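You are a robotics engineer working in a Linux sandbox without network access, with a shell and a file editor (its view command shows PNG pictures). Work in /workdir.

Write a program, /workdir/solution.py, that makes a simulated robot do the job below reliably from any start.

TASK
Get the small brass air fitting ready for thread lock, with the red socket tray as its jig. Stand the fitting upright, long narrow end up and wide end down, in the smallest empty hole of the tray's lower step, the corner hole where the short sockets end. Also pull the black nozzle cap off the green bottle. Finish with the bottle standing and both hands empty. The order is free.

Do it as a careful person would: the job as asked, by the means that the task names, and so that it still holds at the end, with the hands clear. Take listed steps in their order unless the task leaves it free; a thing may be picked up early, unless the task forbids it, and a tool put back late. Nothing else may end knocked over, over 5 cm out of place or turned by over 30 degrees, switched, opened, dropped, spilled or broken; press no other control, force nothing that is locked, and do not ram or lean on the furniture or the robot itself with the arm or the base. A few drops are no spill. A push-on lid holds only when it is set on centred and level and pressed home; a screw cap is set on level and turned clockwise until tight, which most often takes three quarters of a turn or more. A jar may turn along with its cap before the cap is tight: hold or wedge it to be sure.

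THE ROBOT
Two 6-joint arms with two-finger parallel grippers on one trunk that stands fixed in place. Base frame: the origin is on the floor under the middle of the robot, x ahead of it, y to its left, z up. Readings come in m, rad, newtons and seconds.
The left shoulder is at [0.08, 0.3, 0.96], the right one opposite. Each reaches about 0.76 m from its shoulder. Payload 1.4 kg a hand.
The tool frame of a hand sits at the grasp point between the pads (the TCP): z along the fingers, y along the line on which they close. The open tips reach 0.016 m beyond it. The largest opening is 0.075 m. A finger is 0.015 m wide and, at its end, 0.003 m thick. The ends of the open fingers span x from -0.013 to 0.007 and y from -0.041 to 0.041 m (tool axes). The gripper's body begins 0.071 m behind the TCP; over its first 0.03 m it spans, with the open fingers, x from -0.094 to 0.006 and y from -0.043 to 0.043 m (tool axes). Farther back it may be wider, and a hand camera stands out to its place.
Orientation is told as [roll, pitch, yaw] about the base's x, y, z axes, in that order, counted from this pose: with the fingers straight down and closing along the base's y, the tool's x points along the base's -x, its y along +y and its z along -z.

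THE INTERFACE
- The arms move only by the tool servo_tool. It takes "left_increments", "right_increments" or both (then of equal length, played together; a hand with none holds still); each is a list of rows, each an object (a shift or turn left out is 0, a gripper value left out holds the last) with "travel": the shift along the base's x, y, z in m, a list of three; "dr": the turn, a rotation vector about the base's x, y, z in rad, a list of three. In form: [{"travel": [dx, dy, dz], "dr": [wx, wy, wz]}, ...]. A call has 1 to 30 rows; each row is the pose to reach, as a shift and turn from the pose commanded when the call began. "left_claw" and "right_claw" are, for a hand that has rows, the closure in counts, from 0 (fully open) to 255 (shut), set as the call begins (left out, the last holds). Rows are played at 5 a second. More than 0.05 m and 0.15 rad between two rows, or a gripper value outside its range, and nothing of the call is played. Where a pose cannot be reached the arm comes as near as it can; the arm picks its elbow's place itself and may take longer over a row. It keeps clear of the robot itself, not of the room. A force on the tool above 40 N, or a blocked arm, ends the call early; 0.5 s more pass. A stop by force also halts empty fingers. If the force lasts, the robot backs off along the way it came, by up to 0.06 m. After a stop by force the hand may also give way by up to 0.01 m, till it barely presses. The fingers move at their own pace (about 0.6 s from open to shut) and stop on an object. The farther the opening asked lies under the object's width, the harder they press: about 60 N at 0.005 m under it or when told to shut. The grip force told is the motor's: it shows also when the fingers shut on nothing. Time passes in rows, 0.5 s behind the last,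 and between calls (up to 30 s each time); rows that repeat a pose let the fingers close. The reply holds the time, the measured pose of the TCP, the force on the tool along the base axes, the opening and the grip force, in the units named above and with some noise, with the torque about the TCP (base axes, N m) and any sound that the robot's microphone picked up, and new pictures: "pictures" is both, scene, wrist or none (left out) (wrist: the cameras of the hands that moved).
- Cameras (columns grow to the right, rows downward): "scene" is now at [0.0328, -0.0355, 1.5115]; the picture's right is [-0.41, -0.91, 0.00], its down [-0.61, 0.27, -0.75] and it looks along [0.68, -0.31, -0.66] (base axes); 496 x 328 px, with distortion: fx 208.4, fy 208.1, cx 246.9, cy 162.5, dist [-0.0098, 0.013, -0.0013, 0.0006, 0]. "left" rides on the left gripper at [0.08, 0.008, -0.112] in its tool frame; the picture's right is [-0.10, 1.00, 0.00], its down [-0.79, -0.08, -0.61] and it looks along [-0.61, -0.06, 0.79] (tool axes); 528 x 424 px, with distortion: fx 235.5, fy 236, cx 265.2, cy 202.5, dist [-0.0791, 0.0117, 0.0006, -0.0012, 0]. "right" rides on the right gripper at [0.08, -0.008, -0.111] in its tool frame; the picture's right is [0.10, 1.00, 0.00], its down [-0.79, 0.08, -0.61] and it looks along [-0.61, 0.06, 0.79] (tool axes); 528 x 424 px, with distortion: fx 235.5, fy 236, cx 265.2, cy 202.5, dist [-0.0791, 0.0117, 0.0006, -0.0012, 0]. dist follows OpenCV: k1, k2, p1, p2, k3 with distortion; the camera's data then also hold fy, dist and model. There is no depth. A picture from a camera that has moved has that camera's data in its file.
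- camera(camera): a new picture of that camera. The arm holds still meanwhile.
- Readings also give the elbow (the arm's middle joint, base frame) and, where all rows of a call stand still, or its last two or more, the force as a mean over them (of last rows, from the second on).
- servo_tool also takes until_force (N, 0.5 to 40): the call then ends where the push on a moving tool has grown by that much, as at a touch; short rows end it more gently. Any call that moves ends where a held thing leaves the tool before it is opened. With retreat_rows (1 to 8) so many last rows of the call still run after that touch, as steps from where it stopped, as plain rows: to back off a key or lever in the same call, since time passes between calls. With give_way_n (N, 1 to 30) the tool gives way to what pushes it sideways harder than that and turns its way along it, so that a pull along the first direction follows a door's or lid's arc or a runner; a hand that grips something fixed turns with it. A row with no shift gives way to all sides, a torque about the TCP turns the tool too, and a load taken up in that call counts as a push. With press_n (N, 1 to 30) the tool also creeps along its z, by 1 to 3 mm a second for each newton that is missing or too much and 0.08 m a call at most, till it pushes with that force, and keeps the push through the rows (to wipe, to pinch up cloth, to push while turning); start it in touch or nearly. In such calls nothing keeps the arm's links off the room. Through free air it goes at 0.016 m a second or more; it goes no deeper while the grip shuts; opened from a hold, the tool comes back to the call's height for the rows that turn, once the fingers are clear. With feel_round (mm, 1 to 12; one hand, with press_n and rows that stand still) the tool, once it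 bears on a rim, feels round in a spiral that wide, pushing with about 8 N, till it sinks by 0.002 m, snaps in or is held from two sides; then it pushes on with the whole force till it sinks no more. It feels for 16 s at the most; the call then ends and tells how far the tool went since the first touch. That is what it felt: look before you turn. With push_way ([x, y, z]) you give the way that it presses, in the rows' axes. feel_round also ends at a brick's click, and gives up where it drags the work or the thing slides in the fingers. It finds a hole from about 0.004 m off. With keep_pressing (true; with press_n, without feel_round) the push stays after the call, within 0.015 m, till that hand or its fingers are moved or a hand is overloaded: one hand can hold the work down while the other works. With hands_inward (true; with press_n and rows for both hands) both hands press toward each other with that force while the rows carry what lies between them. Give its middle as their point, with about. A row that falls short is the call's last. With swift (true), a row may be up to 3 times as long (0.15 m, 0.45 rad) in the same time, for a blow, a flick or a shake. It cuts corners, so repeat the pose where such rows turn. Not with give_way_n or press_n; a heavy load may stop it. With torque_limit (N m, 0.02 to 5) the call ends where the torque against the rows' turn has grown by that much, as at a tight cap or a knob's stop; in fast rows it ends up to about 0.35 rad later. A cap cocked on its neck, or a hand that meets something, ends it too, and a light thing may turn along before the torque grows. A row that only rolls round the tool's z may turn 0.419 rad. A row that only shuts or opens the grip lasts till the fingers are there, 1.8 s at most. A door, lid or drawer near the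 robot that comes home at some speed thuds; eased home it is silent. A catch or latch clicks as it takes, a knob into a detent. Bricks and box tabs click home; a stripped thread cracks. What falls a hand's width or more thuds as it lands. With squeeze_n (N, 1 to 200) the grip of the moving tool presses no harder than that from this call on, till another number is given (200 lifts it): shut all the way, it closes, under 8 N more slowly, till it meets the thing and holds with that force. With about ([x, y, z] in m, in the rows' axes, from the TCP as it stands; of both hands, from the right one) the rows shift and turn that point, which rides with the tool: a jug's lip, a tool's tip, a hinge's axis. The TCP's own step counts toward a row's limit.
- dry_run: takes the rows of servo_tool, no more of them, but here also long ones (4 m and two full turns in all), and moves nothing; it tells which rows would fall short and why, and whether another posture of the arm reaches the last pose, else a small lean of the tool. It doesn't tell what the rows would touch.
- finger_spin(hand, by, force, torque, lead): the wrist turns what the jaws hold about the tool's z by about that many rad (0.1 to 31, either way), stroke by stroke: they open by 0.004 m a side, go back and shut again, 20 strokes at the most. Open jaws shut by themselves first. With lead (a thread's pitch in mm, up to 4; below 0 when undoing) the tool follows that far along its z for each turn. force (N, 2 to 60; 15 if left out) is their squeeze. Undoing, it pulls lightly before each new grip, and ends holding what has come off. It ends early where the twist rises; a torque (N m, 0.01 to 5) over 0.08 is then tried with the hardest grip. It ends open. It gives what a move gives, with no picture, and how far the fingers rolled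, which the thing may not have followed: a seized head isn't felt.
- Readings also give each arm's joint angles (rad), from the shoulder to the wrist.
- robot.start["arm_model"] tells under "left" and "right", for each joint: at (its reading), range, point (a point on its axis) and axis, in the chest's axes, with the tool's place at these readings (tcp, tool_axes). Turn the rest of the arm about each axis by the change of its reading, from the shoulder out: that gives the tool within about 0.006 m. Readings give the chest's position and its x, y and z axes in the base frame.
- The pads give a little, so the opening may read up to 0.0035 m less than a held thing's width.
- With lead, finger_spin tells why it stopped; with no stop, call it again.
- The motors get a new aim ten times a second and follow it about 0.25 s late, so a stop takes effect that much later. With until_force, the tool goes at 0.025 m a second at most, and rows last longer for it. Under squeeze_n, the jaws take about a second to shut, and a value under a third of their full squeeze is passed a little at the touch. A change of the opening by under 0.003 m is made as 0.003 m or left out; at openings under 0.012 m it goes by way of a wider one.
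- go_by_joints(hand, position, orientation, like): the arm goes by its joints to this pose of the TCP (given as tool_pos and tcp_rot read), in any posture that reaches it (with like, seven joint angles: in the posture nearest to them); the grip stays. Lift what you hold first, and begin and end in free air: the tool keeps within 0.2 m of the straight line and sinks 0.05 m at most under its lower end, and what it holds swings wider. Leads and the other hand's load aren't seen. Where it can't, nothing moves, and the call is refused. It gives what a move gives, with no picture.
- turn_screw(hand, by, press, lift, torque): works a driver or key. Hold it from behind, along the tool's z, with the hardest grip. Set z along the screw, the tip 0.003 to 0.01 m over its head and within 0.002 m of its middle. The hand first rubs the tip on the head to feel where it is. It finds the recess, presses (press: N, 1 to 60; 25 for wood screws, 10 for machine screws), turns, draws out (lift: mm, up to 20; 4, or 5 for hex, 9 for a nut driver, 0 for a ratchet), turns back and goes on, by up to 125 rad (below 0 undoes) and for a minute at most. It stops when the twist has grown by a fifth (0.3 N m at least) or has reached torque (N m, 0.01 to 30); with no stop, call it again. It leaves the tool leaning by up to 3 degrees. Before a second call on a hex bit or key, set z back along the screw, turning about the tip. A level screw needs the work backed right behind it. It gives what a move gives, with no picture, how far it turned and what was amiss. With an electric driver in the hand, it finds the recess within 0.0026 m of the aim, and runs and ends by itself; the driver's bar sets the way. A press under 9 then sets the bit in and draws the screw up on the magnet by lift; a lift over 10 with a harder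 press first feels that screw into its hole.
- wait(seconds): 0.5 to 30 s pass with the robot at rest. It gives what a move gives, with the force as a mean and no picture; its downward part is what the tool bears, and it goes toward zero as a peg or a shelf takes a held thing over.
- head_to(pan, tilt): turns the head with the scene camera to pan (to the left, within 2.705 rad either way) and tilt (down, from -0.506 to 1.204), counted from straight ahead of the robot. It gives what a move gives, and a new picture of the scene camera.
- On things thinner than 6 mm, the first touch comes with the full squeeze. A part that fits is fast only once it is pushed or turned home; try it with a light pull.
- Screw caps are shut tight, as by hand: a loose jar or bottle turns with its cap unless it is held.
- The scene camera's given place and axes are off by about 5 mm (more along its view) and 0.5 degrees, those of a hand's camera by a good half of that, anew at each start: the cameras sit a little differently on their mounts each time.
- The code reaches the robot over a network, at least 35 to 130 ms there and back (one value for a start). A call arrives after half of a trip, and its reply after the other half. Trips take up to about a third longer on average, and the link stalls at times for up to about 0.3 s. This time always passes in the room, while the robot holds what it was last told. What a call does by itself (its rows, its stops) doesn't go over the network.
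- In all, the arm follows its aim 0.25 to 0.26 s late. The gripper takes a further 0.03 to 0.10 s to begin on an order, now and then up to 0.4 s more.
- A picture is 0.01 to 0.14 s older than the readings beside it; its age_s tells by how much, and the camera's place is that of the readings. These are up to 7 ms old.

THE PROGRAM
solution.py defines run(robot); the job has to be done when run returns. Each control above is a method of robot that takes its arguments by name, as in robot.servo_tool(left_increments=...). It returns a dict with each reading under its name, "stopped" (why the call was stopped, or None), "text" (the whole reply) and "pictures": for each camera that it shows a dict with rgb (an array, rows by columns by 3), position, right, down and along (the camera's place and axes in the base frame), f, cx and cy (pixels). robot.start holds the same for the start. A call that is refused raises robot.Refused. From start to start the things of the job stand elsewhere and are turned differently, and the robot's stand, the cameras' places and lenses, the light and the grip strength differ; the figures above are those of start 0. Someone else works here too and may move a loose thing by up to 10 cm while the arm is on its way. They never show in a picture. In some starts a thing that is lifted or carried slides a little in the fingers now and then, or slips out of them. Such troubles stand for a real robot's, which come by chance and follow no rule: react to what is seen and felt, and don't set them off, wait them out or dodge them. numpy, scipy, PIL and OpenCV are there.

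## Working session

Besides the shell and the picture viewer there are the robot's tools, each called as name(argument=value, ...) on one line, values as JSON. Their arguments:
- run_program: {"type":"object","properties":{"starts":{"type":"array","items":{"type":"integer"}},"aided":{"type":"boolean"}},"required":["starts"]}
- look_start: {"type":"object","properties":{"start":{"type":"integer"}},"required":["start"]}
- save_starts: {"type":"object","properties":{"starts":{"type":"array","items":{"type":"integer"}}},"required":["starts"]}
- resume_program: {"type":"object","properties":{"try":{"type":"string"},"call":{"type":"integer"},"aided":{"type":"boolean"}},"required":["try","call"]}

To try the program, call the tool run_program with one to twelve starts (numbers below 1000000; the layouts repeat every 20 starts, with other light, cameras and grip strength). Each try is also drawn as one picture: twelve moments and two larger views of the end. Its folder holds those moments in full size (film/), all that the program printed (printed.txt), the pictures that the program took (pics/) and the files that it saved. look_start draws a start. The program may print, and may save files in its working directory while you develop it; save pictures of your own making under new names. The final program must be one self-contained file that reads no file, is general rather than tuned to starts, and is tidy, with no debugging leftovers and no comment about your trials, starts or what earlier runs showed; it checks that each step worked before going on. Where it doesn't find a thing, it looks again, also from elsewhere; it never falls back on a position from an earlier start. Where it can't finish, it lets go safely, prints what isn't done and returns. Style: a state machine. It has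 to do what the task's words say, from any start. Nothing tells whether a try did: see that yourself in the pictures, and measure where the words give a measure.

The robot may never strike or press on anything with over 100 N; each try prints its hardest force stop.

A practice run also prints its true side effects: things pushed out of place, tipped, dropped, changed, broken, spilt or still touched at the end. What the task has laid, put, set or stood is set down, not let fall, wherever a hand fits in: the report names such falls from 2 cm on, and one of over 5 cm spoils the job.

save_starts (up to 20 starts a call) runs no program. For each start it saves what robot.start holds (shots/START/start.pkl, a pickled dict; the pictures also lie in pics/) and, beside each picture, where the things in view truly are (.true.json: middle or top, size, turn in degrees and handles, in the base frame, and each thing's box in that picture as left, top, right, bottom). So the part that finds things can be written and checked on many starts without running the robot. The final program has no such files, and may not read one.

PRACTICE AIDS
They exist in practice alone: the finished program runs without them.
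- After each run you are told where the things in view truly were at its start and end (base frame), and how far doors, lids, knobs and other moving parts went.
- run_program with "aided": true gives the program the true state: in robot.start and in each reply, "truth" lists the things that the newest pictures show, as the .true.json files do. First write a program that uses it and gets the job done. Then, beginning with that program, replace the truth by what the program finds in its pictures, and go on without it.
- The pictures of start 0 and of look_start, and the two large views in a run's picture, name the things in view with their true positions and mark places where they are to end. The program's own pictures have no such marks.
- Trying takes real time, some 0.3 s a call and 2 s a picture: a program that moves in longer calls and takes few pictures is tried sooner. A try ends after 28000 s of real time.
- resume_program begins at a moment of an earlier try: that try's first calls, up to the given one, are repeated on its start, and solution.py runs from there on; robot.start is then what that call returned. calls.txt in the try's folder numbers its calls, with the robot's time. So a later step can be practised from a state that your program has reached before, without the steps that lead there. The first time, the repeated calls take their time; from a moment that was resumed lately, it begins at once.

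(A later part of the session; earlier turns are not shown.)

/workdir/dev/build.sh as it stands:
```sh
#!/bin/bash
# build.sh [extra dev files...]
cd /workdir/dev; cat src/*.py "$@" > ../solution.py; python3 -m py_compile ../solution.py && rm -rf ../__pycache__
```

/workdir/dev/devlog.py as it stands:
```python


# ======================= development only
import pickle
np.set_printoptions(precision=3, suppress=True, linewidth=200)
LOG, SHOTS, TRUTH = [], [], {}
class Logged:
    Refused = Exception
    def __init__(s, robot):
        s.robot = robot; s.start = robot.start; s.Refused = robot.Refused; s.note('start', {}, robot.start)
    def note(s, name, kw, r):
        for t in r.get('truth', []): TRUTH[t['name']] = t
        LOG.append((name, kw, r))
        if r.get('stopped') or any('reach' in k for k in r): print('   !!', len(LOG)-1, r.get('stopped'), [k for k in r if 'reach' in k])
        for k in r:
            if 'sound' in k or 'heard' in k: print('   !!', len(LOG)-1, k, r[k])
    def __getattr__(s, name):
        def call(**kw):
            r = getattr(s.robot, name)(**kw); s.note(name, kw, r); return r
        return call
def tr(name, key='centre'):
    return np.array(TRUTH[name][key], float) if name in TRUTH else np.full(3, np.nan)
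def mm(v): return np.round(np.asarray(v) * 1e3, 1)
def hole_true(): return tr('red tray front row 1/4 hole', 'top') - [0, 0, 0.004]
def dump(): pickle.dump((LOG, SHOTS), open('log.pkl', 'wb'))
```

run_program(starts=[10], aided=true)

```text
start 10: the program ran to its end; ended at 191 s after 149 calls; force stops 0; side effects: none; picture: runs/010_start10/film.png
truly, at the start (base frame, m): brass air fitting middle [0.509, -0.212, 0.913], turned 173.0 degrees; red tray front row 1/4 hole top [0.587, -0.176, 0.904], turned -105.0 degrees; thread lock bottle middle [0.519, 0.108, 0.975], turned -169.0 degrees; nozzle cap middle [0.519, 0.108, 1.039], turned -169.0 degrees; tester hex middle [0.453, -0.788, 0.95], turned to 0.0 degrees (shut 0.0, open 60.0); red peak pointer middle [0.498, -0.767, 0.946], turned to 0.0 degrees (shut 0.0, open 62.0); grease brush middle [0.441, 0.672, 0.903], turned -82.0 degrees
truly, at the end (base frame, m): red tray front row 1/4 hole top [0.587, -0.176, 0.904], turned -105.0 degrees; thread lock bottle middle [0.516, 0.11, 0.975], turned -169.0 degrees; grease brush middle [0.441, 0.672, 0.903], turned -82.0 degrees; tester hex middle [0.453, -0.788, 0.95], turned to 0.0 degrees (shut 0.0, open 60.0); red peak pointer middle [0.498, -0.767, 0.946], turned to 0.0 degrees (shut 0.0, open 62.0); hand ratchet middle [0.55, 0.718, 0.91], turned -90.0 degrees; nozzle cap middle [0.535, 0.252, 0.925], turned -139.0 degrees; battery pack middle [0.68, 0.599, 0.921], turned 97.0 degrees; cordless ratchet trigger middle [0.68, 0.69, 0.946], slid to -0.0 (shut 0.0, open 0.004)
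truly, parts that move: tester hex turns from 0 (shut) to 60 (open) degrees: 0 at the start, 0 to 0 on the way, 0 at the end; red peak pointer turns from 0 (shut) to 62 (open) degrees: 0 at the start, 0 to 0 on the way, 0 at the end; cordless ratchet trigger slides from 0 (shut) to 4 (open) mm: -0 at the start, -0 to -0 on the way, -0 at the end
FINDf REACf GRIPf CARRf INSEf RELEf CHECf FINDb PLANh HOLDb NIP_c PULLc SET_d RELEb CHECb | Done.
```

```bash
cd /workdir; cat runs/010_start10/trace.txt | grep -v " tray ok" | cut -c1-200
```

```text
FIND_FITTING call 1 t 0.0 cpu 0
  8 s bottle ok n18 s0.78 u0.9 b-0.1 est [-68.9 282.4  75. ] err [-0.9 -1.6 -0. ] tilt 0.0/0 dyaw -2
REACH_FITTING call 9 t None cpu 1
  10 r fitting ok n47 s1.00 u0.8 b-0.2 est [-79.9 -35.8  13.5] err [-1.9  0.2  0.5] tilt 0.0/0
  12 r fitting ok n66 s0.99 u0.9 b-0.1 est [-78.8 -35.5  13.5] err [-0.8  0.5  0.5] tilt 0.0/0
  14 r fitting ok n81 s0.99 u1.5 b0.0 est [-78.7 -35.4  13.5] err [-0.7  0.6  0.5] tilt 0.0/0
  plan tilt 35 pick 11 place 5
GRIP_FITTING call 15 t 22.8 cpu 2
  21 r fitting ok n84 s0.99 u1.3 b-0.1 est [-78.6 -35.2  13.5] err [-0.6  0.8  0.5] tilt 0.0/0
  24 r fitting ok n80 s0.93 u1.4 b-0.1 est [-78.6 -35.1  13.5] err [-0.6  0.9  0.5] tilt 0.0/0
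  26 r fitting ok n43 s0.96 u0.5 b-0.2 est [-78.6 -34.9  13.5] err [-0.6  1.1 -0.5] tilt 0.5/1 inhand [-1.9  0.  10. ] w 8.5
  28 r fitting ok n45 s0.96 u0.3 b0.0 est [-80.5 -35.5  30.7] err [-0.5  0.5  0.7] tilt 1.0/1 inhand [-1.8  0.   9.9] w 8.5
CARRY_FITTING call 29 t 37.0 cpu 3
  30 r fitting ok n42 s0.89 u0.5 b-0.1 est [-33.8  -4.1  45.3] err [ 1.2  0.9 -0.7] tilt 0.6/0 inhand [-1.7  0.1  9.8] w 8.5
  32 r fitting NO n30 s0.65 u0.9 b-0.0 est [-0.7  3.2 42.5] err [ 1.3  0.2 -1.5] tilt 0.7/0 inhand [-1.7  0.1  9.7] w 8.5
  32 r fitting ok n30 s0.62 u0.9 b0.0 est [-1.3  3.3 42.8] err [ 0.7  0.3 -1.2] tilt 1.4/0 inhand [-1.4  0.1  9.1] w 8.5
INSERT_FITTING call 33 t 42.4 cpu 3
  41 r fitting NO n25 s0.52 u1.1 b-0.2 est [-1.5 -0.5 31.9] err [ 0.5  0.5 -1.1] tilt 0.5/1 inhand [-1.4  0.1  9. ] w 8.5
  41 r fitting ok n26 s0.54 u0.7 b-0.1 est [-1.8 -0.7 31.5] err [ 0.2  0.3 -1.5] tilt 1.1/1 inhand [-1.1  0.   9.3] w 8.5
  49 r fitting NO n28 s0.57 u0.7 b-0.2 est [ 0.   0.3 33.1] err [ 0.   0.3 -1.9] tilt 0.5/1 inhand [-1.1  0.   9.3] w 8.5
  49 r fitting ok n24 s0.51 u0.5 b-0.2 est [-0.2  0.3 33.5] err [-0.2  0.3 -1.5] tilt 2.6/1 inhand [-0.7 -0.   8.6] w 8.5
  52 r fitting NO n23 s0.48 u0.5 b-0.1 est [-1.6  0.6 30.3] err [ 0.4 -0.4 -1.7] tilt 2.0/1 inhand [-0.7 -0.   8.6] w 8.5
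  52 r fitting NO n20 s0.43 u0.3 b-0.1 est [-1.6  0.6 30.3] err [ 0.4 -0.4 -1.7] tilt 2.0/1 inhand [-0.7 -0.   8.6] w 8.5
  55 r fitting NO n27 s0.56 u0.6 b-0.3 est [-0.8  1.  30.5] err [ 0.2 -0.  -1.5] tilt 2.2/1 inhand [-0.7 -0.   8.6] w 8.5
  55 r fitting ok n26 s0.57 u0.6 b-0.3 est [-0.2  0.9 30.3] err [ 0.8 -0.1 -1.7] tilt 1.3/1 inhand [-1.2 -0.1  9.2] w 8.5
  58 r fitting NO n26 s0.53 u0.5 b-0.2 est [-0.3 -0.2 28.4] err [ 0.7 -0.2 -1.6] tilt 1.1/1 inhand [-1.2 -0.1  9.2] w 8.5
  58 r fitting ok n28 s0.57 u0.3 b-0.2 est [-0.1 -0.  28.5] err [ 0.9 -0.  -1.5] tilt 1.1/1 inhand [-1.5 -0.   9.3] w 8.5
RELEASE_FITTING call 65 t 70.6 cpu 4
CHECK_FITTING call 68 t 75.2 cpu 4
  70 r fitting ok n26 s0.96 u0.4 b-0.1 est [ 0.4 -1.3 17.5] err [ 1.4 -0.3  0.5] tilt 0.0/0
FIND_BOTTLE call 71 t 78.2 cpu 4
  75 s bottle ok n17 s0.74 u1.1 b-0.1 est [-65.2 281.2  75. ] err [ 2.8 -2.8 -0. ] tilt 0.0/0 dyaw -2
PLAN_HANDS call 76 t None cpu 5
  77 r bottle ok n63 s0.63 u0.9 b-0.2 est [-65.2 282.1  75. ] err [ 2.8 -1.9 -0. ] tilt 0.0/0 dyaw -1
  79 l bottle ok n52 s0.54 u2.5 b-0.1 est [-62.9 282.6  75. ] err [ 5.1 -1.4 -0. ] tilt 0.0/0 dyaw -1
  plan holder right 90 pull -50 yaw 10
HOLD_BOTTLE call 80 t 97.3 cpu 6
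  81 l bottle ok n57 s0.57 u1.3 b-0.1 est [-63.2 281.8  75. ] err [ 4.8 -2.2  0. ] tilt 0.0/0 dyaw -2
  84 r bottle ok n139 s0.93 u1.9 b0.1 est [-63.1 282.4  75. ] err [ 4.9 -1.6  0. ] tilt 0.0/0 dyaw -1
  86 r tray NO n38 s0.40 u3.1 b0.0
  86 r bottle ok n144 s0.84 u3.1 b0.1 est [-63.2 282.7  75. ] err [ 4.8 -1.3  0. ] tilt 0.0/0 dyaw -1
  90 r bottle ok n178 s0.90 u1.0 b0.7 est [-63.2 282.8  75. ] err [ 4.8 -1.2  0. ] tilt 0.0/0 dyaw -1
  96 r bottle ok n186 s0.90 u1.0 b0.7 est [-63.1 282.9  75. ] err [ 4.9 -1.1  0. ] tilt 0.0/0 dyaw -1
  98 r bottle ok n159 s0.89 u0.6 b0.9 est [-63.  283.2  75. ] err [ 5.  -0.8 -0. ] tilt 0.4/0 dyaw -2
NIP_CAP call 99 t 121.6 cpu 7
  100 l bottle ok n42 s0.65 u0.9 b-0.7 est [-62.8 283.   75. ] err [ 5.2 -1.  -0. ] tilt 0.3/0 dyaw -2
  102 l bottle ok n46 s0.73 u1.2 b-0.8 est [-62.6 283.   75. ] err [ 5.4 -1.  -0. ] tilt 0.3/0 dyaw -3
  108 l bottle ok n39 s0.75 u1.6 b-0.9 est [-62.3 283.   75. ] err [ 5.7 -1.  -0. ] tilt 0.3/0 dyaw -3
PULL_CAP call 110 t 135.0 cpu 8
   !! 125 heard pop
SET_CAP_DOWN call 130 t 153.6 cpu 8
  134 l tray NO n19 s0.43 u1.4 b0.1
RELEASE_BOTTLE call 142 t 175.6 cpu 9
CHECK_BOTTLE call 145 t 180.5 cpu 9
  149 s bottle ok n17 s1.00 u0.9 b-0.2 est [-68.  282.5  75. ] err [ 3.  -3.5  0. ] tilt 0.0/0 dyaw -3
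Done.
```

View /workdir/runs/010_start10/film.png

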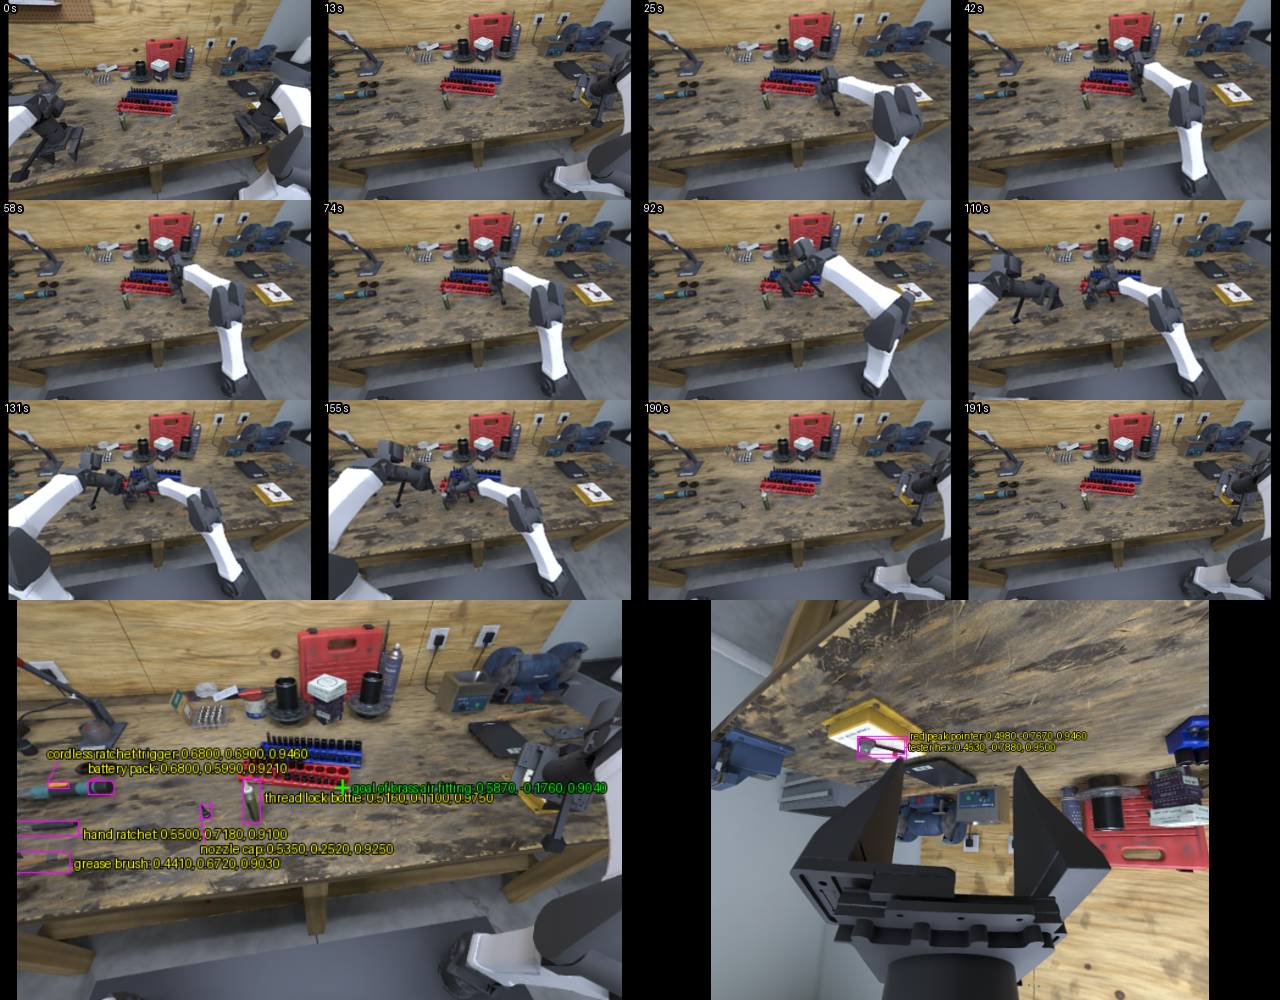

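run_program(starts=[0,1,2,3,4,5,6,7,8,9,12,13], aided=true)

```text
start 0: the program ran to its end; ended at 176 s after 132 calls; force stops 0; side effects: none; picture: runs/011_start0/film.png
truly, at the start (base frame, m): red tray front row 1/4 hole top [0.637, -0.176, 0.904], turned -105.0 degrees; thread lock bottle middle [0.52, 0.086, 0.975], turned 80.0 degrees; nozzle cap middle [0.52, 0.086, 1.039], turned 80.0 degrees; short socket middle [0.643, -0.156, 0.917], turned -111.0 degrees; short socket middle [0.649, -0.136, 0.917], turned -131.0 degrees; short socket middle [0.654, -0.116, 0.917], turned -107.0 degrees; short socket middle [0.66, -0.095, 0.917], turned -139.0 degrees; short socket middle [0.668, -0.074, 0.918], turned -35.0 degrees; large drive adapter middle [0.743, -0.224, 0.922], turned -62.0 degrees; short socket middle [0.675, -0.05, 0.918], turned -109.0 degrees
truly, at the end (base frame, m): red tray front row 1/4 hole top [0.637, -0.176, 0.904], turned -105.0 degrees; thread lock bottle middle [0.518, 0.088, 0.975], turned 81.0 degrees; grease brush middle [0.491, 0.672, 0.903], turned -82.0 degrees; tester hex middle [0.503, -0.788, 0.95], turned to 0.0 degrees (shut 0.0, open 60.0); red peak pointer middle [0.548, -0.767, 0.946], turned to 0.0 degrees (shut 0.0, open 62.0); hand ratchet middle [0.6, 0.718, 0.91], turned -90.0 degrees; nozzle cap middle [0.582, 0.217, 0.925], turned 125.0 degrees; hand ratchet drive square middle [0.6, 0.81, 0.921], turned to -0.0 degrees (shut 0.0, open 360.0)
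truly, parts that move: tester hex turns from 0 (shut) to 60 (open) degrees: 0 at the start, 0 to 0 on the way, 0 at the end; red peak pointer turns from 0 (shut) to 62 (open) degrees: 0 at the start, 0 to 0 on the way, 0 at the end; hand ratchet drive square turns from 0 (shut) to 360 (open) degrees: -0 at the start, -0 to -0 on the way, -0 at the end
FINDf REACf GRIPf CARRf INSEf RELEf CHECf FINDb PLANh HOLDb NIP_c PULLc SET_d RELEb CHECb | Done.

start 1: the program ran to its end; ended at 204 s after 151 calls; force stops 0; side effects: none; picture: runs/011_start1/film.png
truly, at the start (base frame, m): brass air fitting middle [0.503, -0.213, 0.913], turned 67.0 degrees; red tray front row 1/4 hole top [0.637, -0.076, 0.904], turned -105.0 degrees; thread lock bottle middle [0.446, 0.231, 0.975], turned 88.0 degrees; nozzle cap middle [0.446, 0.231, 1.039], turned 88.0 degrees; short socket middle [0.643, -0.056, 0.917], turned -111.0 degrees; short socket middle [0.649, -0.036, 0.917], turned -131.0 degrees; short socket middle [0.691, 0.104, 0.918], turned -103.0 degrees; short socket middle [0.683, 0.076, 0.918], turned -105.0 degrees; tester hex middle [0.503, -0.688, 0.95], turned to 0.0 degrees (shut 0.0, open 60.0); red peak pointer middle [0.548, -0.667, 0.946], turned to 0.0 degrees (shut 0.0, open 62.0); short socket middle [0.675, 0.05, 0.918], turned -109.0 degrees; short socket middle [0.654, -0.016, 0.917], turned -107.0 degrees
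truly, at the end (base frame, m): red tray front row 1/4 hole top [0.637, -0.076, 0.904], turned -105.0 degrees; thread lock bottle middle [0.445, 0.233, 0.975], turned 81.0 degrees; tester hex middle [0.503, -0.688, 0.95], turned to 0.0 degrees (shut 0.0, open 60.0); red peak pointer middle [0.548, -0.667, 0.946], turned to 0.0 degrees (shut 0.0, open 62.0); grease brush middle [0.491, 0.772, 0.903], turned -82.0 degrees; nozzle cap middle [0.58, 0.35, 0.925], turned 141.0 degrees
truly, parts that move: tester hex turns from 0 (shut) to 60 (open) degrees: 0 at the start, 0 to 0 on the way, 0 at the end; red peak pointer turns from 0 (shut) to 62 (open) degrees: 0 at the start, 0 to 0 on the way, 0 at the end; universal joint head turns from -28 (shut) to 28 (open) degrees: 13 at the start, 13 to 13 on the way, 13 at the end
FINDf REACf GRIPf CARRf INSEf RELEf CHECf FINDb PLANh HOLDb NIP_c PULLc SET_d RELEb CHECb | Done.

start 2: the program ran to its end; ended at 237 s after 157 calls; force stops 0; side effects: none; picture: runs/011_start2/film.png
truly, at the start (base frame, m): brass air fitting middle [0.506, -0.372, 0.913], turned 156.0 degrees; red tray front row 1/4 hole top [0.637, -0.176, 0.904], turned -105.0 degrees; thread lock bottle middle [0.516, 0.02, 0.975], turned 1.0 degrees; tester hex middle [0.503, -0.788, 0.95], turned to 0.0 degrees (shut 0.0, open 60.0); red peak pointer middle [0.548, -0.767, 0.946], turned to 0.0 degrees (shut 0.0, open 62.0); nozzle cap middle [0.516, 0.02, 1.039], turned 1.0 degrees
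truly, at the end (base frame, m): red tray front row 1/4 hole top [0.637, -0.176, 0.904], turned -105.0 degrees; thread lock bottle middle [0.516, 0.02, 0.975], turned 1.0 degrees; tester hex middle [0.503, -0.788, 0.95], turned to 0.0 degrees (shut 0.0, open 60.0); red peak pointer middle [0.548, -0.767, 0.946], turned to 0.0 degrees (shut 0.0, open 62.0)
truly, parts that move: tester hex turns from 0 (shut) to 60 (open) degrees: 0 at the start, 0 to 0 on the way, 0 at the end; red peak pointer turns from 0 (shut) to 62 (open) degrees: 0 at the start, 0 to 0 on the way, 0 at the end
FINDf REACf GRIPf CARRf INSEf RELEf CHECf FINDb PLANh FINDb PLANh FINDb PLANh FINDb PLANh HOLDb FINDb PLANh HOLDb FINDb PLANh HOLDb | Not done: the cap is not off the bottle; the bottle was not seen standing.

start 3: the program ran to its end; ended at 176 s after 132 calls; force stops 0; side effects: none; picture: runs/011_start3/film.png
truly, at the start (base frame, m): brass air fitting middle [0.531, -0.161, 0.913], turned 10.0 degrees; red tray front row 1/4 hole top [0.587, -0.126, 0.904], turned -105.0 degrees; thread lock bottle middle [0.452, 0.001, 0.975], turned -93.0 degrees; nozzle cap middle [0.452, 0.001, 1.039], turned -93.0 degrees; tester hex middle [0.453, -0.738, 0.95], turned to 0.0 degrees (shut 0.0, open 60.0); red peak pointer middle [0.498, -0.717, 0.946], turned to 0.0 degrees (shut 0.0, open 62.0); short socket middle [0.641, 0.054, 0.918], turned -103.0 degrees; short socket middle [0.633, 0.026, 0.918], turned -105.0 degrees; deep socket middle [0.719, 0.17, 0.935], turned 45.0 degrees; deep socket middle [0.714, 0.15, 0.935], turned 15.0 degrees; deep socket middle [0.708, 0.129, 0.935], turned 95.0 degrees
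truly, at the end (base frame, m): brass air fitting middle [0.588, -0.127, 0.917], turned -2.0 degrees; red tray front row 1/4 hole top [0.587, -0.126, 0.904], turned -105.0 degrees; thread lock bottle middle [0.447, 0.003, 0.975], turned -102.0 degrees; tester hex middle [0.453, -0.738, 0.95], turned to 0.0 degrees (shut 0.0, open 60.0); grease brush middle [0.441, 0.722, 0.903], turned -82.0 degrees; red peak pointer middle [0.498, -0.717, 0.946], turned to 0.0 degrees (shut 0.0, open 62.0); hand ratchet middle [0.55, 0.768, 0.91], turned -90.0 degrees; battery pack middle [0.68, 0.649, 0.921], turned 97.0 degrees
truly, parts that move: tester hex turns from 0 (shut) to 60 (open) degrees: 0 at the start, 0 to 0 on the way, 0 at the end; red peak pointer turns from 0 (shut) to 62 (open) degrees: 0 at the start, 0 to 0 on the way, 0 at the end
FINDf REACf GRIPf CARRf INSEf RELEf CHECf FINDb PLANh HOLDb NIP_c PULLc SET_d RELEb CHECb | Done.

start 4: the program ran to its end; ended at 227 s after 187 calls; force stops 0; side effects: none; picture: runs/011_start4/film.png
truly, at the start (base frame, m): brass air fitting middle [0.531, -0.05, 0.913], turned -43.0 degrees; red tray front row 1/4 hole top [0.587, 0.024, 0.904], turned -105.0 degrees; thread lock bottle middle [0.37, 0.197, 0.975], turned 8.0 degrees; nozzle cap middle [0.37, 0.197, 1.039], turned 8.0 degrees; short socket middle [0.641, 0.204, 0.918], turned -103.0 degrees; short socket middle [0.633, 0.176, 0.918], turned -105.0 degrees; short socket middle [0.625, 0.15, 0.918], turned -109.0 degrees; short socket middle [0.618, 0.126, 0.918], turned -35.0 degrees; short socket middle [0.61, 0.105, 0.917], turned -139.0 degrees; short socket middle [0.604, 0.084, 0.917], turned -107.0 degrees;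 socket tray middle [0.654, 0.182, 0.919], turned -105.0 degrees; short socket middle [0.599, 0.064, 0.917], turned -131.0 degrees; deep socket middle [0.678, 0.185, 0.935], turned -113.0 degrees; short socket middle [0.593, 0.044, 0.917], turned -111.0 degrees; deep socket middle [0.669, 0.158, 0.935], turned -85.0 degrees; deep socket middle [0.686, 0.212, 0.935], turned -83.0 degrees
truly, at the end (base frame, m): brass air fitting middle [0.586, 0.023, 0.917], turned -64.0 degrees; red tray front row 1/4 hole top [0.587, 0.024, 0.904], turned -105.0 degrees; thread lock bottle middle [0.368, 0.2, 0.975], turned 7.0 degrees; tester hex middle [0.453, -0.588, 0.95], turned to 0.0 degrees (shut 0.0, open 60.0); red peak pointer middle [0.498, -0.567, 0.946], turned to 0.0 degrees (shut 0.0, open 62.0); nozzle cap middle [0.505, 0.314, 0.925], turned 52.0 degrees
truly, parts that move: tester hex turns from 0 (shut) to 60 (open) degrees: 0 at the start, 0 to 0 on the way, 0 at the end; red peak pointer turns from 0 (shut) to 62 (open) degrees: 0 at the start, 0 to 0 on the way, 0 at the end
FINDf REACf GRIPf CARRf INSEf CARRf INSEf RELEf CHECf FINDb PLANh HOLDb NIP_c PULLc SET_d RELEb CHECb | Done.

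start 5: the program ran to its end; ended at 260 s after 222 calls; force stops 0; side effects: none; picture: runs/011_start5/film.png
truly, at the start (base frame, m): brass air fitting middle [0.548, -0.369, 0.913], turned 136.0 degrees; red tray front row 1/4 hole top [0.637, -0.176, 0.904], turned -105.0 degrees; thread lock bottle middle [0.46, 0.087, 0.975], turned 161.0 degrees; nozzle cap middle [0.46, 0.087, 1.039], turned 161.0 degrees; tester hex middle [0.503, -0.788, 0.95], turned to 0.0 degrees (shut 0.0, open 60.0); red peak pointer middle [0.548, -0.767, 0.946], turned to 0.0 degrees (shut 0.0, open 62.0); grease brush middle [0.491, 0.672, 0.903], turned -82.0 degrees
truly, at the end (base frame, m): brass air fitting middle [0.637, -0.178, 0.917], turned 159.0 degrees; red tray front row 1/4 hole top [0.637, -0.176, 0.904], turned -105.0 degrees; thread lock bottle middle [0.457, 0.101, 0.975], turned 175.0 degrees; grease brush middle [0.491, 0.672, 0.903], turned -82.0 degrees; tester hex middle [0.503, -0.788, 0.95], turned to 0.0 degrees (shut 0.0, open 60.0); red peak pointer middle [0.548, -0.767, 0.946], turned to 0.0 degrees (shut 0.0, open 62.0); hand ratchet middle [0.6, 0.718, 0.91], turned -90.0 degrees; nozzle cap middle [0.575, 0.215, 0.925], turned -144.0 degrees
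truly, parts that move: tester hex turns from 0 (shut) to 60 (open) degrees: 0 at the start, 0 to 0 on the way, 0 at the end; red peak pointer turns from 0 (shut) to 62 (open) degrees: 0 at the start, 0 to 0 on the way, 0 at the end
FINDf REACf GRIPf CARRf INSEf CARRf INSEf RELEf CHECf FINDb PLANh HOLDb NIP_c PULLc SET_d RELEb CHECb | Done.

start 6: the program ran to its end; ended at 356 s after 339 calls; force stops 0; side effects: air fitting was dropped, not set down; picture: runs/011_start6/film.png
truly, at the start (base frame, m): brass air fitting middle [0.429, -0.33, 0.913], turned 138.0 degrees; red tray front row 1/4 hole top [0.637, -0.176, 0.904], turned -105.0 degrees; thread lock bottle middle [0.569, -0.071, 0.975], turned 103.0 degrees; tester hex middle [0.503, -0.788, 0.95], turned to 0.0 degrees (shut 0.0, open 60.0); red peak pointer middle [0.548, -0.767, 0.946], turned to 0.0 degrees (shut 0.0, open 62.0); grease brush middle [0.491, 0.672, 0.903], turned -82.0 degrees
truly, at the end (base frame, m): brass air fitting middle [0.592, -0.184, 0.913], turned 163.0 degrees; red tray front row 1/4 hole top [0.638, -0.176, 0.904], turned -105.0 degrees; thread lock bottle middle [0.567, -0.073, 0.975], turned 90.0 degrees; grease brush middle [0.491, 0.672, 0.903], turned -82.0 degrees; tester hex middle [0.503, -0.788, 0.95], turned to 0.0 degrees (shut 0.0, open 60.0); red peak pointer middle [0.548, -0.767, 0.946], turned to 0.0 degrees (shut 0.0, open 62.0); hand ratchet middle [0.6, 0.718, 0.91], turned -90.0 degrees; nozzle cap middle [0.468, -0.19, 0.925], turned 60.0 degrees
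truly, parts that move: tester hex turns from 0 (shut) to 60 (open) degrees: 0 at the start, 0 to 0 on the way, 0 at the end; red peak pointer turns from 0 (shut) to 62 (open) degrees: 0 at the start, 0 to 0 on the way, 0 at the end
FINDf REACf GRIPf CARRf INSEf CARRf INSEf CARRf INSEf CARRf INSEf CARRf INSEf CARRf INSEf FINDb PLANh HOLDb NIP_c PULLc SET_d RELEb CHECb | Not done: the fitting does not stand in the hole.

start 7: the program ran to its end; ended at 199 s after 152 calls; force stops 0; side effects: none; picture: runs/011_start7/film.png
truly, at the start (base frame, m): brass air fitting middle [0.537, -0.047, 0.913], turned -104.0 degrees; red tray front row 1/4 hole top [0.587, 0.024, 0.904], turned -105.0 degrees; thread lock bottle middle [0.524, 0.161, 0.975], turned -89.0 degrees; nozzle cap middle [0.524, 0.161, 1.039], turned -89.0 degrees; short socket middle [0.641, 0.204, 0.918], turned -103.0 degrees; short socket middle [0.633, 0.176, 0.918], turned -105.0 degrees; short socket middle [0.625, 0.15, 0.918], turned -109.0 degrees; short socket middle [0.618, 0.126, 0.918], turned -35.0 degrees; short socket middle [0.61, 0.105, 0.917], turned -139.0 degrees; short socket middle [0.604, 0.084, 0.917], turned -107.0 degrees; socket tray middle [0.654, 0.182, 0.919], turned -105.0 degrees; short socket middle [0.599, 0.064, 0.917], turned -131.0 degrees; deep socket middle [0.678, 0.185, 0.935], turned -113.0 degrees; deep socket middle [0.669, 0.158, 0.935], turned -85.0 degrees; deep socket middle [0.686, 0.212, 0.935], turned -83.0 degrees; short socket middle [0.593, 0.044, 0.917], turned -111.0 degrees
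truly, at the end (base frame, m): brass air fitting middle [0.586, 0.024, 0.917], turned -125.0 degrees; red tray front row 1/4 hole top [0.587, 0.024, 0.904], turned -105.0 degrees; thread lock bottle middle [0.514, 0.155, 0.975], turned -93.0 degrees; tester hex middle [0.453, -0.588, 0.95], turned to 0.0 degrees (shut 0.0, open 60.0); red peak pointer middle [0.498, -0.567, 0.946], turned to 0.0 degrees (shut 0.0, open 62.0); nozzle cap middle [0.508, 0.318, 0.925], turned -43.0 degrees; rusty punch middle [0.613, -0.769, 0.906], turned -65.0 degrees
truly, parts that move: tester hex turns from 0 (shut) to 60 (open) degrees: 0 at the start, 0 to 0 on the way, 0 at the end; red peak pointer turns from 0 (shut) to 62 (open) degrees: 0 at the start, 0 to 0 on the way, 0 at the end
FINDf REACf GRIPf CARRf INSEf RELEf CHECf FINDb PLANh HOLDb NIP_c PULLc SET_d RELEb CHECb | Done.

start 8: the program ran to its end; ended at 192 s after 145 calls; force stops 0; side effects: none; picture: runs/011_start8/film.png
truly, at the start (base frame, m): brass air fitting middle [0.579, -0.141, 0.913], turned 63.0 degrees; red tray front row 1/4 hole top [0.637, -0.126, 0.904], turned -105.0 degrees; thread lock bottle middle [0.498, 0.179, 0.975], turned 89.0 degrees; nozzle cap middle [0.498, 0.179, 1.039], turned 89.0 degrees; short socket middle [0.643, -0.106, 0.917], turned -111.0 degrees; short socket middle [0.649, -0.086, 0.917], turned -131.0 degrees; short socket middle [0.654, -0.066, 0.917], turned -107.0 degrees; short socket middle [0.66, -0.045, 0.917], turned -139.0 degrees
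truly, at the end (base frame, m): red tray front row 1/4 hole top [0.637, -0.126, 0.904], turned -105.0 degrees; thread lock bottle middle [0.493, 0.181, 0.975], turned 89.0 degrees; grease brush middle [0.491, 0.722, 0.903], turned -82.0 degrees; tester hex middle [0.503, -0.738, 0.95], turned to 0.0 degrees (shut 0.0, open 60.0); red peak pointer middle [0.548, -0.717, 0.946], turned to 0.0 degrees (shut 0.0, open 62.0); nozzle cap middle [0.579, 0.303, 0.925], turned 136.0 degrees; hand ratchet middle [0.6, 0.768, 0.91], turned -90.0 degrees
truly, parts that move: tester hex turns from 0 (shut) to 60 (open) degrees: 0 at the start, 0 to 0 on the way, 0 at the end; red peak pointer turns from 0 (shut) to 62 (open) degrees: 0 at the start, 0 to 0 on the way, 0 at the end
FINDf REACf GRIPf CARRf INSEf RELEf CHECf FINDb PLANh HOLDb NIP_c PULLc SET_d RELEb CHECb | Done.

start 9: the program ran to its end; ended at 202 s after 160 calls; force stops 0; side effects: none; picture: runs/011_start9/film.png
truly, at the start (base frame, m): brass air fitting middle [0.531, -0.257, 0.913], turned 174.0 degrees; red tray front row 1/4 hole top [0.587, -0.176, 0.904], turned -105.0 degrees; thread lock bottle middle [0.491, 0.02, 0.975], turned 10.0 degrees; nozzle cap middle [0.491, 0.02, 1.039], turned 10.0 degrees; tester hex middle [0.453, -0.788, 0.95], turned to 0.0 degrees (shut 0.0, open 60.0); red peak pointer middle [0.498, -0.767, 0.946], turned to 0.0 degrees (shut 0.0, open 62.0); grease brush middle [0.441, 0.672, 0.903], turned -82.0 degrees
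truly, at the end (base frame, m): red tray front row 1/4 hole top [0.587, -0.176, 0.904], turned -105.0 degrees; thread lock bottle middle [0.49, 0.019, 0.975], turned 10.0 degrees; grease brush middle [0.441, 0.672, 0.903], turned -82.0 degrees; tester hex middle [0.453, -0.788, 0.95], turned to 0.0 degrees (shut 0.0, open 60.0); red peak pointer middle [0.498, -0.767, 0.946], turned to 0.0 degrees (shut 0.0, open 62.0); hand ratchet middle [0.55, 0.718, 0.91], turned -90.0 degrees; battery pack middle [0.68, 0.599, 0.921], turned 97.0 degrees; cordless ratchet trigger middle [0.68, 0.69, 0.946], slid to -0.0 (shut 0.0, open 0.004)
truly, parts that move: tester hex turns from 0 (shut) to 60 (open) degrees: 0 at the start, 0 to 0 on the way, 0 at the end; red peak pointer turns from 0 (shut) to 62 (open) degrees: 0 at the start, 0 to 0 on the way, 0 at the end; cordless ratchet trigger slides from 0 (shut) to 4 (open) mm: -0 at the start, -0 to -0 on the way, -0 at the end
FINDf REACf GRIPf CARRf INSEf CARRf INSEf RELEf CHECf FINDb PLANh HOLDb NIP_c PULLc SET_d RELEb CHECb | Done.

start 12: the program ran to its end; ended at 196 s after 151 calls; force stops 1, the hardest at 40 N; side effects: none; picture: runs/011_start12/film.png
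truly, at the start (base frame, m): brass air fitting middle [0.586, -0.166, 0.913], turned -64.0 degrees; red tray front row 1/4 hole top [0.687, -0.126, 0.904], turned -105.0 degrees; thread lock bottle middle [0.514, 0.14, 0.975], turned 99.0 degrees; nozzle cap middle [0.514, 0.14, 1.039], turned 99.0 degrees; short socket middle [0.693, -0.106, 0.917], turned -111.0 degrees; short socket middle [0.699, -0.086, 0.917], turned -131.0 degrees
truly, at the end (base frame, m): red tray front row 1/4 hole top [0.687, -0.126, 0.904], turned -105.0 degrees; thread lock bottle middle [0.512, 0.141, 0.975], turned 92.0 degrees; grease brush middle [0.541, 0.722, 0.903], turned -82.0 degrees; tester hex middle [0.553, -0.738, 0.95], turned to 0.0 degrees (shut 0.0, open 60.0); red peak pointer middle [0.598, -0.717, 0.946], turned to 0.0 degrees (shut 0.0, open 62.0); nozzle cap middle [0.629, 0.259, 0.925], turned 134.0 degrees
truly, parts that move: tester hex turns from 0 (shut) to 60 (open) degrees: 0 at the start, 0 to 0 on the way, 0 at the end; red peak pointer turns from 0 (shut) to 62 (open) degrees: 0 at the start, 0 to 0 on the way, 0 at the end
FINDf REACf GRIPf CARRf INSEf RELEf CHECf FINDb PLANh HOLDb NIP_c PULLc SET_d RELEb CHECb | Done.

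start 13: the program ran to its end; ended at 180 s after 142 calls; force stops 0; side effects: none; picture: runs/011_start13/film.png
truly, at the start (base frame, m): brass air fitting middle [0.563, -0.274, 0.913], turned -125.0 degrees; red tray front row 1/4 hole top [0.687, -0.176, 0.904], turned -105.0 degrees; thread lock bottle middle [0.547, 0.112, 0.975], turned -178.0 degrees; nozzle cap middle [0.547, 0.112, 1.039], turned -178.0 degrees; short socket middle [0.693, -0.156, 0.917], turned -111.0 degrees; short socket middle [0.699, -0.136, 0.917], turned -131.0 degrees; short socket middle [0.704, -0.116, 0.917], turned -107.0 degrees; grease brush middle [0.541, 0.672, 0.903], turned -82.0 degrees
truly, at the end (base frame, m): red tray front row 1/4 hole top [0.687, -0.176, 0.904], turned -105.0 degrees; thread lock bottle middle [0.546, 0.113, 0.975], turned -178.0 degrees; grease brush middle [0.541, 0.672, 0.903], turned -82.0 degrees; tester hex middle [0.553, -0.788, 0.95], turned to 0.0 degrees (shut 0.0, open 60.0); red peak pointer middle [0.598, -0.767, 0.946], turned to 0.0 degrees (shut 0.0, open 62.0); hand ratchet middle [0.65, 0.718, 0.91], turned -90.0 degrees
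truly, parts that move: tester hex turns from 0 (shut) to 60 (open) degrees: 0 at the start, 0 to 0 on the way, 0 at the end; red peak pointer turns from 0 (shut) to 62 (open) degrees: 0 at the start, 0 to 0 on the way, 0 at the end
FINDf REACf GRIPf CARRf INSEf RELEf CHECf FINDb PLANh HOLDb NIP_c PULLc SET_d RELEb CHECb | Done.
```

```bash
cd /workdir
grep -v " tray ok" runs/011_start6/trace.txt | cut -c1-150 | sed -n 1,48p; echo; grep -v " tray ok" runs/011_start2/trace.txt | cut -c1-150 | sed -n '/FIND_BOTTLE/,$p' | head -40; grep -B3 -A3 '!!' runs/011_start12/trace.txt | cut -c1-200
```

```text
FIND_FITTING call 1 t 0.0 cpu 0
  8 s bottle ok n17 s0.68 u0.8 b-0.2 est [-78.9 105.2  75. ] err [-10.9   0.2  -0. ] tilt 0.0/0 dyaw -24
REACH_FITTING call 9 t None cpu 1
  10 r fitting ok n50 s1.00 u1.1 b0.0 est [-204.4 -163.5   13.5] err [ 3.6 -9.5  0.5] tilt 0.0/0
  12 r fitting ok n70 s1.00 u0.9 b0.1 est [-203.3 -162.8   13.5] err [ 4.7 -8.8  0.5] tilt 0.0/0
  14 r fitting ok n84 s1.00 u0.4 b0.0 est [-204.1 -161.5   13.5] err [ 3.9 -7.5  0.5] tilt 0.0/0
  plan tilt 41 pick -5 place 5
GRIP_FITTING call 15 t 22.5 cpu 2
  18 r fitting ok n87 s1.00 u0.8 b-0.0 est [-204.8 -161.1   13.5] err [ 3.2 -7.1  0.5] tilt 0.0/0
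  20 r fitting ok n50 s0.91 u0.6 b0.0 est [-204.8 -160.5   13.4] err [ 4.2 -6.5 -0.6] tilt 0.5/0 inhand [-1.2  0.2 10.5] w 8.6
  22 r fitting ok n49 s0.86 u1.7 b0.1 est [-206.9 -160.1   30.3] err [ 3.1 -6.1 -0.7] tilt 1.6/1 inhand [-1.   0.4 10.5] w 8.6
CARRY_FITTING call 23 t 31.6 cpu 2
  24 r fitting NO n34 s0.61 u2.0 b-0.1 est [-36.9  -1.9  42.2] err [ 1.1 -0.9 -0.8] tilt 0.5/1 inhand [-1.   0.4 10.5] w 8.6
  24 r fitting ok n38 s0.69 u1.9 b-0.1 est [-36.4  -2.5  41.7] err [ 1.6 -1.5 -1.3] tilt 1.5/1 inhand [-0.9  0.1 11.2] w 8.6
  26 r fitting NO n26 s0.46 u0.6 b-0.1 est [-0.6  2.7 43.8] err [ 2.4 -0.3 -2.2] tilt 0.5/1 inhand [-1.   0.1 11.3] w 8.6
  26 r fitting ok n29 s0.53 u0.6 b-0.1 est [ 0.2  2.8 43.9] err [ 3.2 -0.2 -2.1] tilt 2.9/1 inhand [-1.4  0.  11.6] w 8.6
INSERT_FITTING call 27 t 39.3 cpu 3
  32 r fitting NO n21 s0.38 u0.7 b-0.2 est [-0.5 -0.2 34.9] err [ 3.5 -0.2 -2.1] tilt 2.1/1 inhand [-1.4  0.  11.7] w 8.6
  32 r fitting NO n20 s0.34 u0.5 b-0.3 est [-0.5 -0.2 34.9] err [ 3.5 -0.2 -2.1] tilt 2.1/1 inhand [-1.4  0.  11.7] w 8.6
  35 r fitting NO n24 s0.43 u1.4 b0.1 est [-1.  -0.1 32.9] err [ 4.  -0.1 -2.1] tilt 1.8/0 inhand [-1.4  0.1 11.7] w 8.6
  35 r fitting ok n26 s0.46 u1.2 b0.1 est [-0.4 -0.5 32.2] err [ 4.6 -0.5 -2.8] tilt 3.3/0 inhand [-1.3 -0.2 12.6] w 8.6
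  38 r fitting NO n22 s0.39 u0.9 b-0.2 est [-1.4 -0.9 29.7] err [ 3.6  0.1 -2.3] tilt 2.5/2 inhand [-1.3 -0.2 12.6] w 8.6
  38 r fitting NO n19 s0.34 u1.2 b-0.2 est [-1.4 -0.9 29.7] err [ 3.6  0.1 -2.3] tilt 2.5/2 inhand [-1.3 -0.2 12.6] w 8.6
  41 r fitting NO n25 s0.42 u1.3 b0.0 est [-1.3  0.  28.6] err [ 3.7  0.  -2.4] tilt 2.6/2 inhand [-1.3 -0.2 12.6] w 8.6
  41 r fitting ok n30 s0.50 u1.2 b-0.0 est [-0.7  0.7 27.4] err [ 4.3  0.7 -3.6] tilt 5.5/2 inhand [-0.7  0.1 13.8] w 8.6
CARRY_FITTING call 51 t 60.3 cpu 4
  52 r fitting NO n30 s0.52 u2.3 b0.1 est [-41.4  -7.5  24.9] err [ 3.6  0.5 -4.1] tilt 2.5/8 inhand [-0.7  0.1 13.8] w 8.6
  52 r fitting ok n44 s0.81 u1.2 b0.1 est [-41.4  -7.5  26.7] err [ 3.6  0.5 -2.3] tilt 8.7/8 inhand [-2.4  0.1 12.9] w 8.6
  54 r fitting NO n22 s0.42 u0.8 b-0.1 est [-2.7 -1.8 40.9] err [ 4.3  0.2 -2.1] tilt 0.6/0 inhand [-2.4  0.1 12.9] w 8.6
  54 r fitting ok n26 s0.46 u0.9 b-0.1 est [-2.9 -1.7 40.2] err [ 4.1  0.3 -2.8] tilt 5.2/0 inhand [-1.1  0.1 12.7] w 8.6
INSERT_FITTING call 55 t 65.2 cpu 4
  58 r fitting NO n31 s0.54 u0.9 b-0.3 est [-1.2 -0.5 34.8] err [ 4.8  0.5 -2.2] tilt 5.3/0 inhand [-1.1  0.1 12.7] w 8.6
  58 r fitting ok n28 s0.48 u0.4 b-0.3 est [-1.7 -0.5 34.6] err [ 4.3  0.5 -2.4] tilt 4.6/0 inhand [-0.7  0.2 12.6] w 8.6
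  65 r fitting NO n26 s0.46 u0.7 b-0.3 est [-1.4  0.1 34.3] err [ 3.6  1.1 -2.7] tilt 4.4/0 inhand [-0.7  0.2 12.6] w 8.6
  65 r fitting ok n26 s0.46 u0.5 b-0.3 est [-1.4 -0.1 34.8] err [ 3.6  0.9 -2.2] tilt 1.4/0 inhand [-1.2  0.2 12.5] w 8.6
  67 r fitting NO n26 s0.46 u0.6 b-0.3 est [-0.6  0.3 34.8] err [ 3.4  0.3 -2.2] tilt 1.5/0 inhand [-1.2  0.2 12.5] w 8.6
  67 r fitting NO n24 s0.44 u0.8 b-0.3 est [-0.6  0.3 34.8] err [ 3.4  0.3 -2.2] tilt 1.5/0 inhand [-1.2  0.2 12.5] w 8.6
  70 r fitting NO n30 s0.56 u0.7 b-0.3 est [-1.1  0.  32.7] err [ 3.9  0.  -2.3] tilt 1.4/0 inhand [-1.2  0.2 12.5] w 8.6
  70 r fitting ok n32 s0.55 u0.9 b-0.4 est [ 2.   0.5 31.1] err [ 7.   0.5 -3.9] tilt 4.0/0 inhand [-2.3  0.2 15.6] w 8.6
  73 r fitting NO n28 s0.48 u0.5 b0.0 est [-1.5 -0.4 27.4] err [ 6.5  0.6 -3.6] tilt 3.0/1 inhand [-2.3  0.3 15.6] w 8.6
  73 r fitting ok n28 s0.49 u0.5 b0.3 est [-2.3 -0.6 27.3] err [ 5.7  0.4 -3.7] tilt 4.2/1 inhand [-1.5  0.2 15.1] w 8.6
CARRY_FITTING call 85 t 91.0 cpu 5
  86 r fitting NO n34 s0.62 u2.0 b0.2 est [-34.6  -5.3  33.6] err [ 5.4  0.7 -4.4] tilt 1.0/6 inhand [-1.5  0.2 15.1] w 8.6
  86 r fitting ok n44 s0.83 u1.0 b0.4 est [-35.5  -5.4  35.7] err [ 4.5  0.6 -2.3] tilt 3.6/6 inhand [-2.3  0.1 13.1] w 8.6
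  88 r fitting NO n30 s0.55 u1.2 b-0.2 est [-1.2  0.8 43.4] err [ 4.8  0.8 -2.6] tilt 0.4/2 inhand [-2.2  0.1 13.1] w 8.6
  88 r fitting ok n30 s0.55 u1.0 b-0.2 est [-1.   0.5 43.2] err [ 5.   0.5 -2.8] tilt 1.9/2 inhand [-2.  -0.  13.2] w 8.6
INSERT_FITTING call 89 t 95.9 cpu 6
  92 r fitting NO n27 s0.48 u0.9 b-0.1 est [-0.1  1.5 35.1] err [ 4.9  0.5 -2.9] tilt 1.7/3 inhand [-2.  -0.  13.2] w 8.6

FIND_BOTTLE call 85 t 87.8 cpu 5
  89 s bottle ok n14 s0.64 u0.5 b-0.1 est [-130.9  192.3   75. ] err [-9.9 -3.7 -0. ] tilt 0.0/0 dyaw 7
PLAN_HANDS call 90 t None cpu 5
  91 r bottle ok n46 s0.51 u1.3 b-0.2 est [-117.3  197.    75. ] err [ 3.7  1.  -0. ] tilt 0.0/0 dyaw 13
  93 l bottle NO n41 s0.39 u3.2 b-0.0 est [-117.7  196.8   75. ] err [ 3.3  0.8 -0. ] tilt 0.0/0 dyaw 13
FIND_BOTTLE call 94 t 106.3 cpu 6
  97 s bottle ok n14 s0.61 u0.8 b-0.3 est [-122.9  193.7   75. ] err [-1.9 -2.3 -0. ] tilt 0.0/0 dyaw 1
PLAN_HANDS call 98 t None cpu 7
  99 r bottle ok n51 s0.54 u1.2 b-0.0 est [-118.3  196.1   75. ] err [ 2.7  0.1 -0. ] tilt 0.0/0 dyaw 16
  101 l bottle NO n41 s0.41 u2.3 b-0.1 est [-118.3  196.    75. ] err [ 2.7  0.  -0. ] tilt 0.0/0 dyaw 16
FIND_BOTTLE call 102 t 126.0 cpu 7
  105 s bottle ok n16 s0.70 u0.7 b-0.3 est [-124.2  193.2   75. ] err [-3.2 -2.8 -0. ] tilt 0.0/0 dyaw 3
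PLAN_HANDS call 106 t None cpu 8
  107 r bottle ok n48 s0.52 u2.4 b-0.2 est [-116.9  197.3   75. ] err [ 4.1  1.3 -0. ] tilt 0.0/0 dyaw 12
  109 l bottle NO n42 s0.42 u3.3 b-0.0 est [-117.   197.2   75. ] err [ 4.   1.2 -0. ] tilt 0.0/0 dyaw 12
FIND_BOTTLE call 110 t 145.6 cpu 9
  115 s bottle NO n12 s0.57 u0.5 b-0.3 est [-133.7  194.9   75. ] err [-12.7  -1.1  -0. ] tilt 0.0/0 dyaw -1
  117 s bottle NO n12 s0.50 u1.5 b-0.2 est [-133.5  191.    75. ] err [-12.5  -5.   -0. ] tilt 0.0/0 dyaw -31
  119 r bottle ok n39 s0.46 u3.1 b-0.1 est [-118.6  196.6   75. ] err [ 2.4  0.6 -0. ] tilt 0.0/0 dyaw 22
PLAN_HANDS call 120 t 161.8 cpu 10
  121 r bottle ok n47 s0.49 u0.9 b0.1 est [-117.6  197.5   75. ] err [ 3.4  1.5 -0. ] tilt 0.0/0 dyaw 15
  123 l bottle ok n46 s0.47 u3.2 b0.1 est [-119.5  195.4   75. ] err [ 1.5 -0.6 -0. ] tilt 0.0/0 dyaw 16
  plan holder right 82 pull -58 yaw 17
HOLD_BOTTLE call 124 t 171.3 cpu 11
  125 l bottle NO n37 s0.37 u1.0 b-0.4 est [-120.3  194.8   75. ] err [ 0.7 -1.2 -0. ] tilt 0.0/0 dyaw 16
FIND_BOTTLE call 126 t 173.8 cpu 11
  133 s bottle ok n13 s0.52 u1.3 b-0.3 est [-120.3  192.9   75. ] err [ 0.7 -3.1 -0. ] tilt 0.0/0 dyaw 8
PLAN_HANDS call 134 t None cpu 12
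  135 r bottle ok n46 s0.49 u2.0 b0.1 est [-118.9  196.5   75. ] err [ 2.1  0.5 -0. ] tilt 0.0/0 dyaw 19
  137 l bottle ok n48 s0.49 u1.5 b0.1 est [-119.8  195.3   75. ] err [ 1.2 -0.7 -0. ] tilt 0.0/0 dyaw 18
  plan holder right 82 pull -58 yaw 19
HOLD_BOTTLE call 138 t 197.3 cpu 13
  139 l bottle NO n35 s0.35 u1.2 b-0.3 est [-120.2  194.8   75. ] err [ 0.8 -1.2 -0. ] tilt 0.0/0 dyaw 19
FIND_BOTTLE call 140 t 199.9 cpu 13
  149 r bottle ok n47 s0.55 u1.5 b-0.0 est [-120.4  195.4   75. ] err [ 0.6 -0.6 -0. ] tilt 0.0/0 dyaw 23
PLAN_HANDS call 150 t 216.4 cpu 14
  151 r bottle ok n50 s0.53 u2.3 b0.1 est [-118.5  196.6   75. ] err [ 2.5  0.6 -0. ] tilt 0.0/0 dyaw 15
  153 l bottle ok n55 s0.56 u1.4 b0.1 est [-119.4  195.5   75. ] err [ 1.6 -0.5 -0. ] tilt 0.0/0 dyaw 15
  plan holder right 82 pull -58 yaw 16
HOLD_BOTTLE call 154 t 225.9 cpu 15
HOLD_BOTTLE call 86 t 103.7 cpu 6
  87 l tray ok n79 s0.86 u3.7 b0.4
  87 l bottle ok n75 s0.77 u2.1 b0.2 est [-172.8  262.6   75. ] err [ 0.2 -3.4 -0. ] tilt 0.0/0 dyaw 0
   !! 88 stopped in row 7 (right hand): the force on the tool passed its limit at 40 N (the readings are from after the stop); the commanded pose is now the measured one []
  90 r tray ok n21 s0.60 u1.7 b-0.1
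  90 r bottle ok n108 s0.79 u0.9 b-0.3 est [-172.5  263.2   75. ] err [ 0.5 -2.8 -0. ] tilt 0.0/0 dyaw -0
  92 r tray NO n0 s0.00 u0.0 b0.0
--
  109 l tray ok n125 s0.93 u0.4 b0.3
  109 l bottle ok n51 s0.59 u1.0 b-0.1 est [-172.7  268.6   75. ] err [ 0.3  2.6 -0. ] tilt 0.5/0 dyaw 4
PULL_CAP call 111 t 138.4 cpu 7
   !! 126 heard pop
  129 l tray ok n152 s0.89 u2.1 b0.2
  130 r tray NO n0 s0.00 u0.0 b0.0
SET_CAP_DOWN call 131 t 157.0 cpu 8
```

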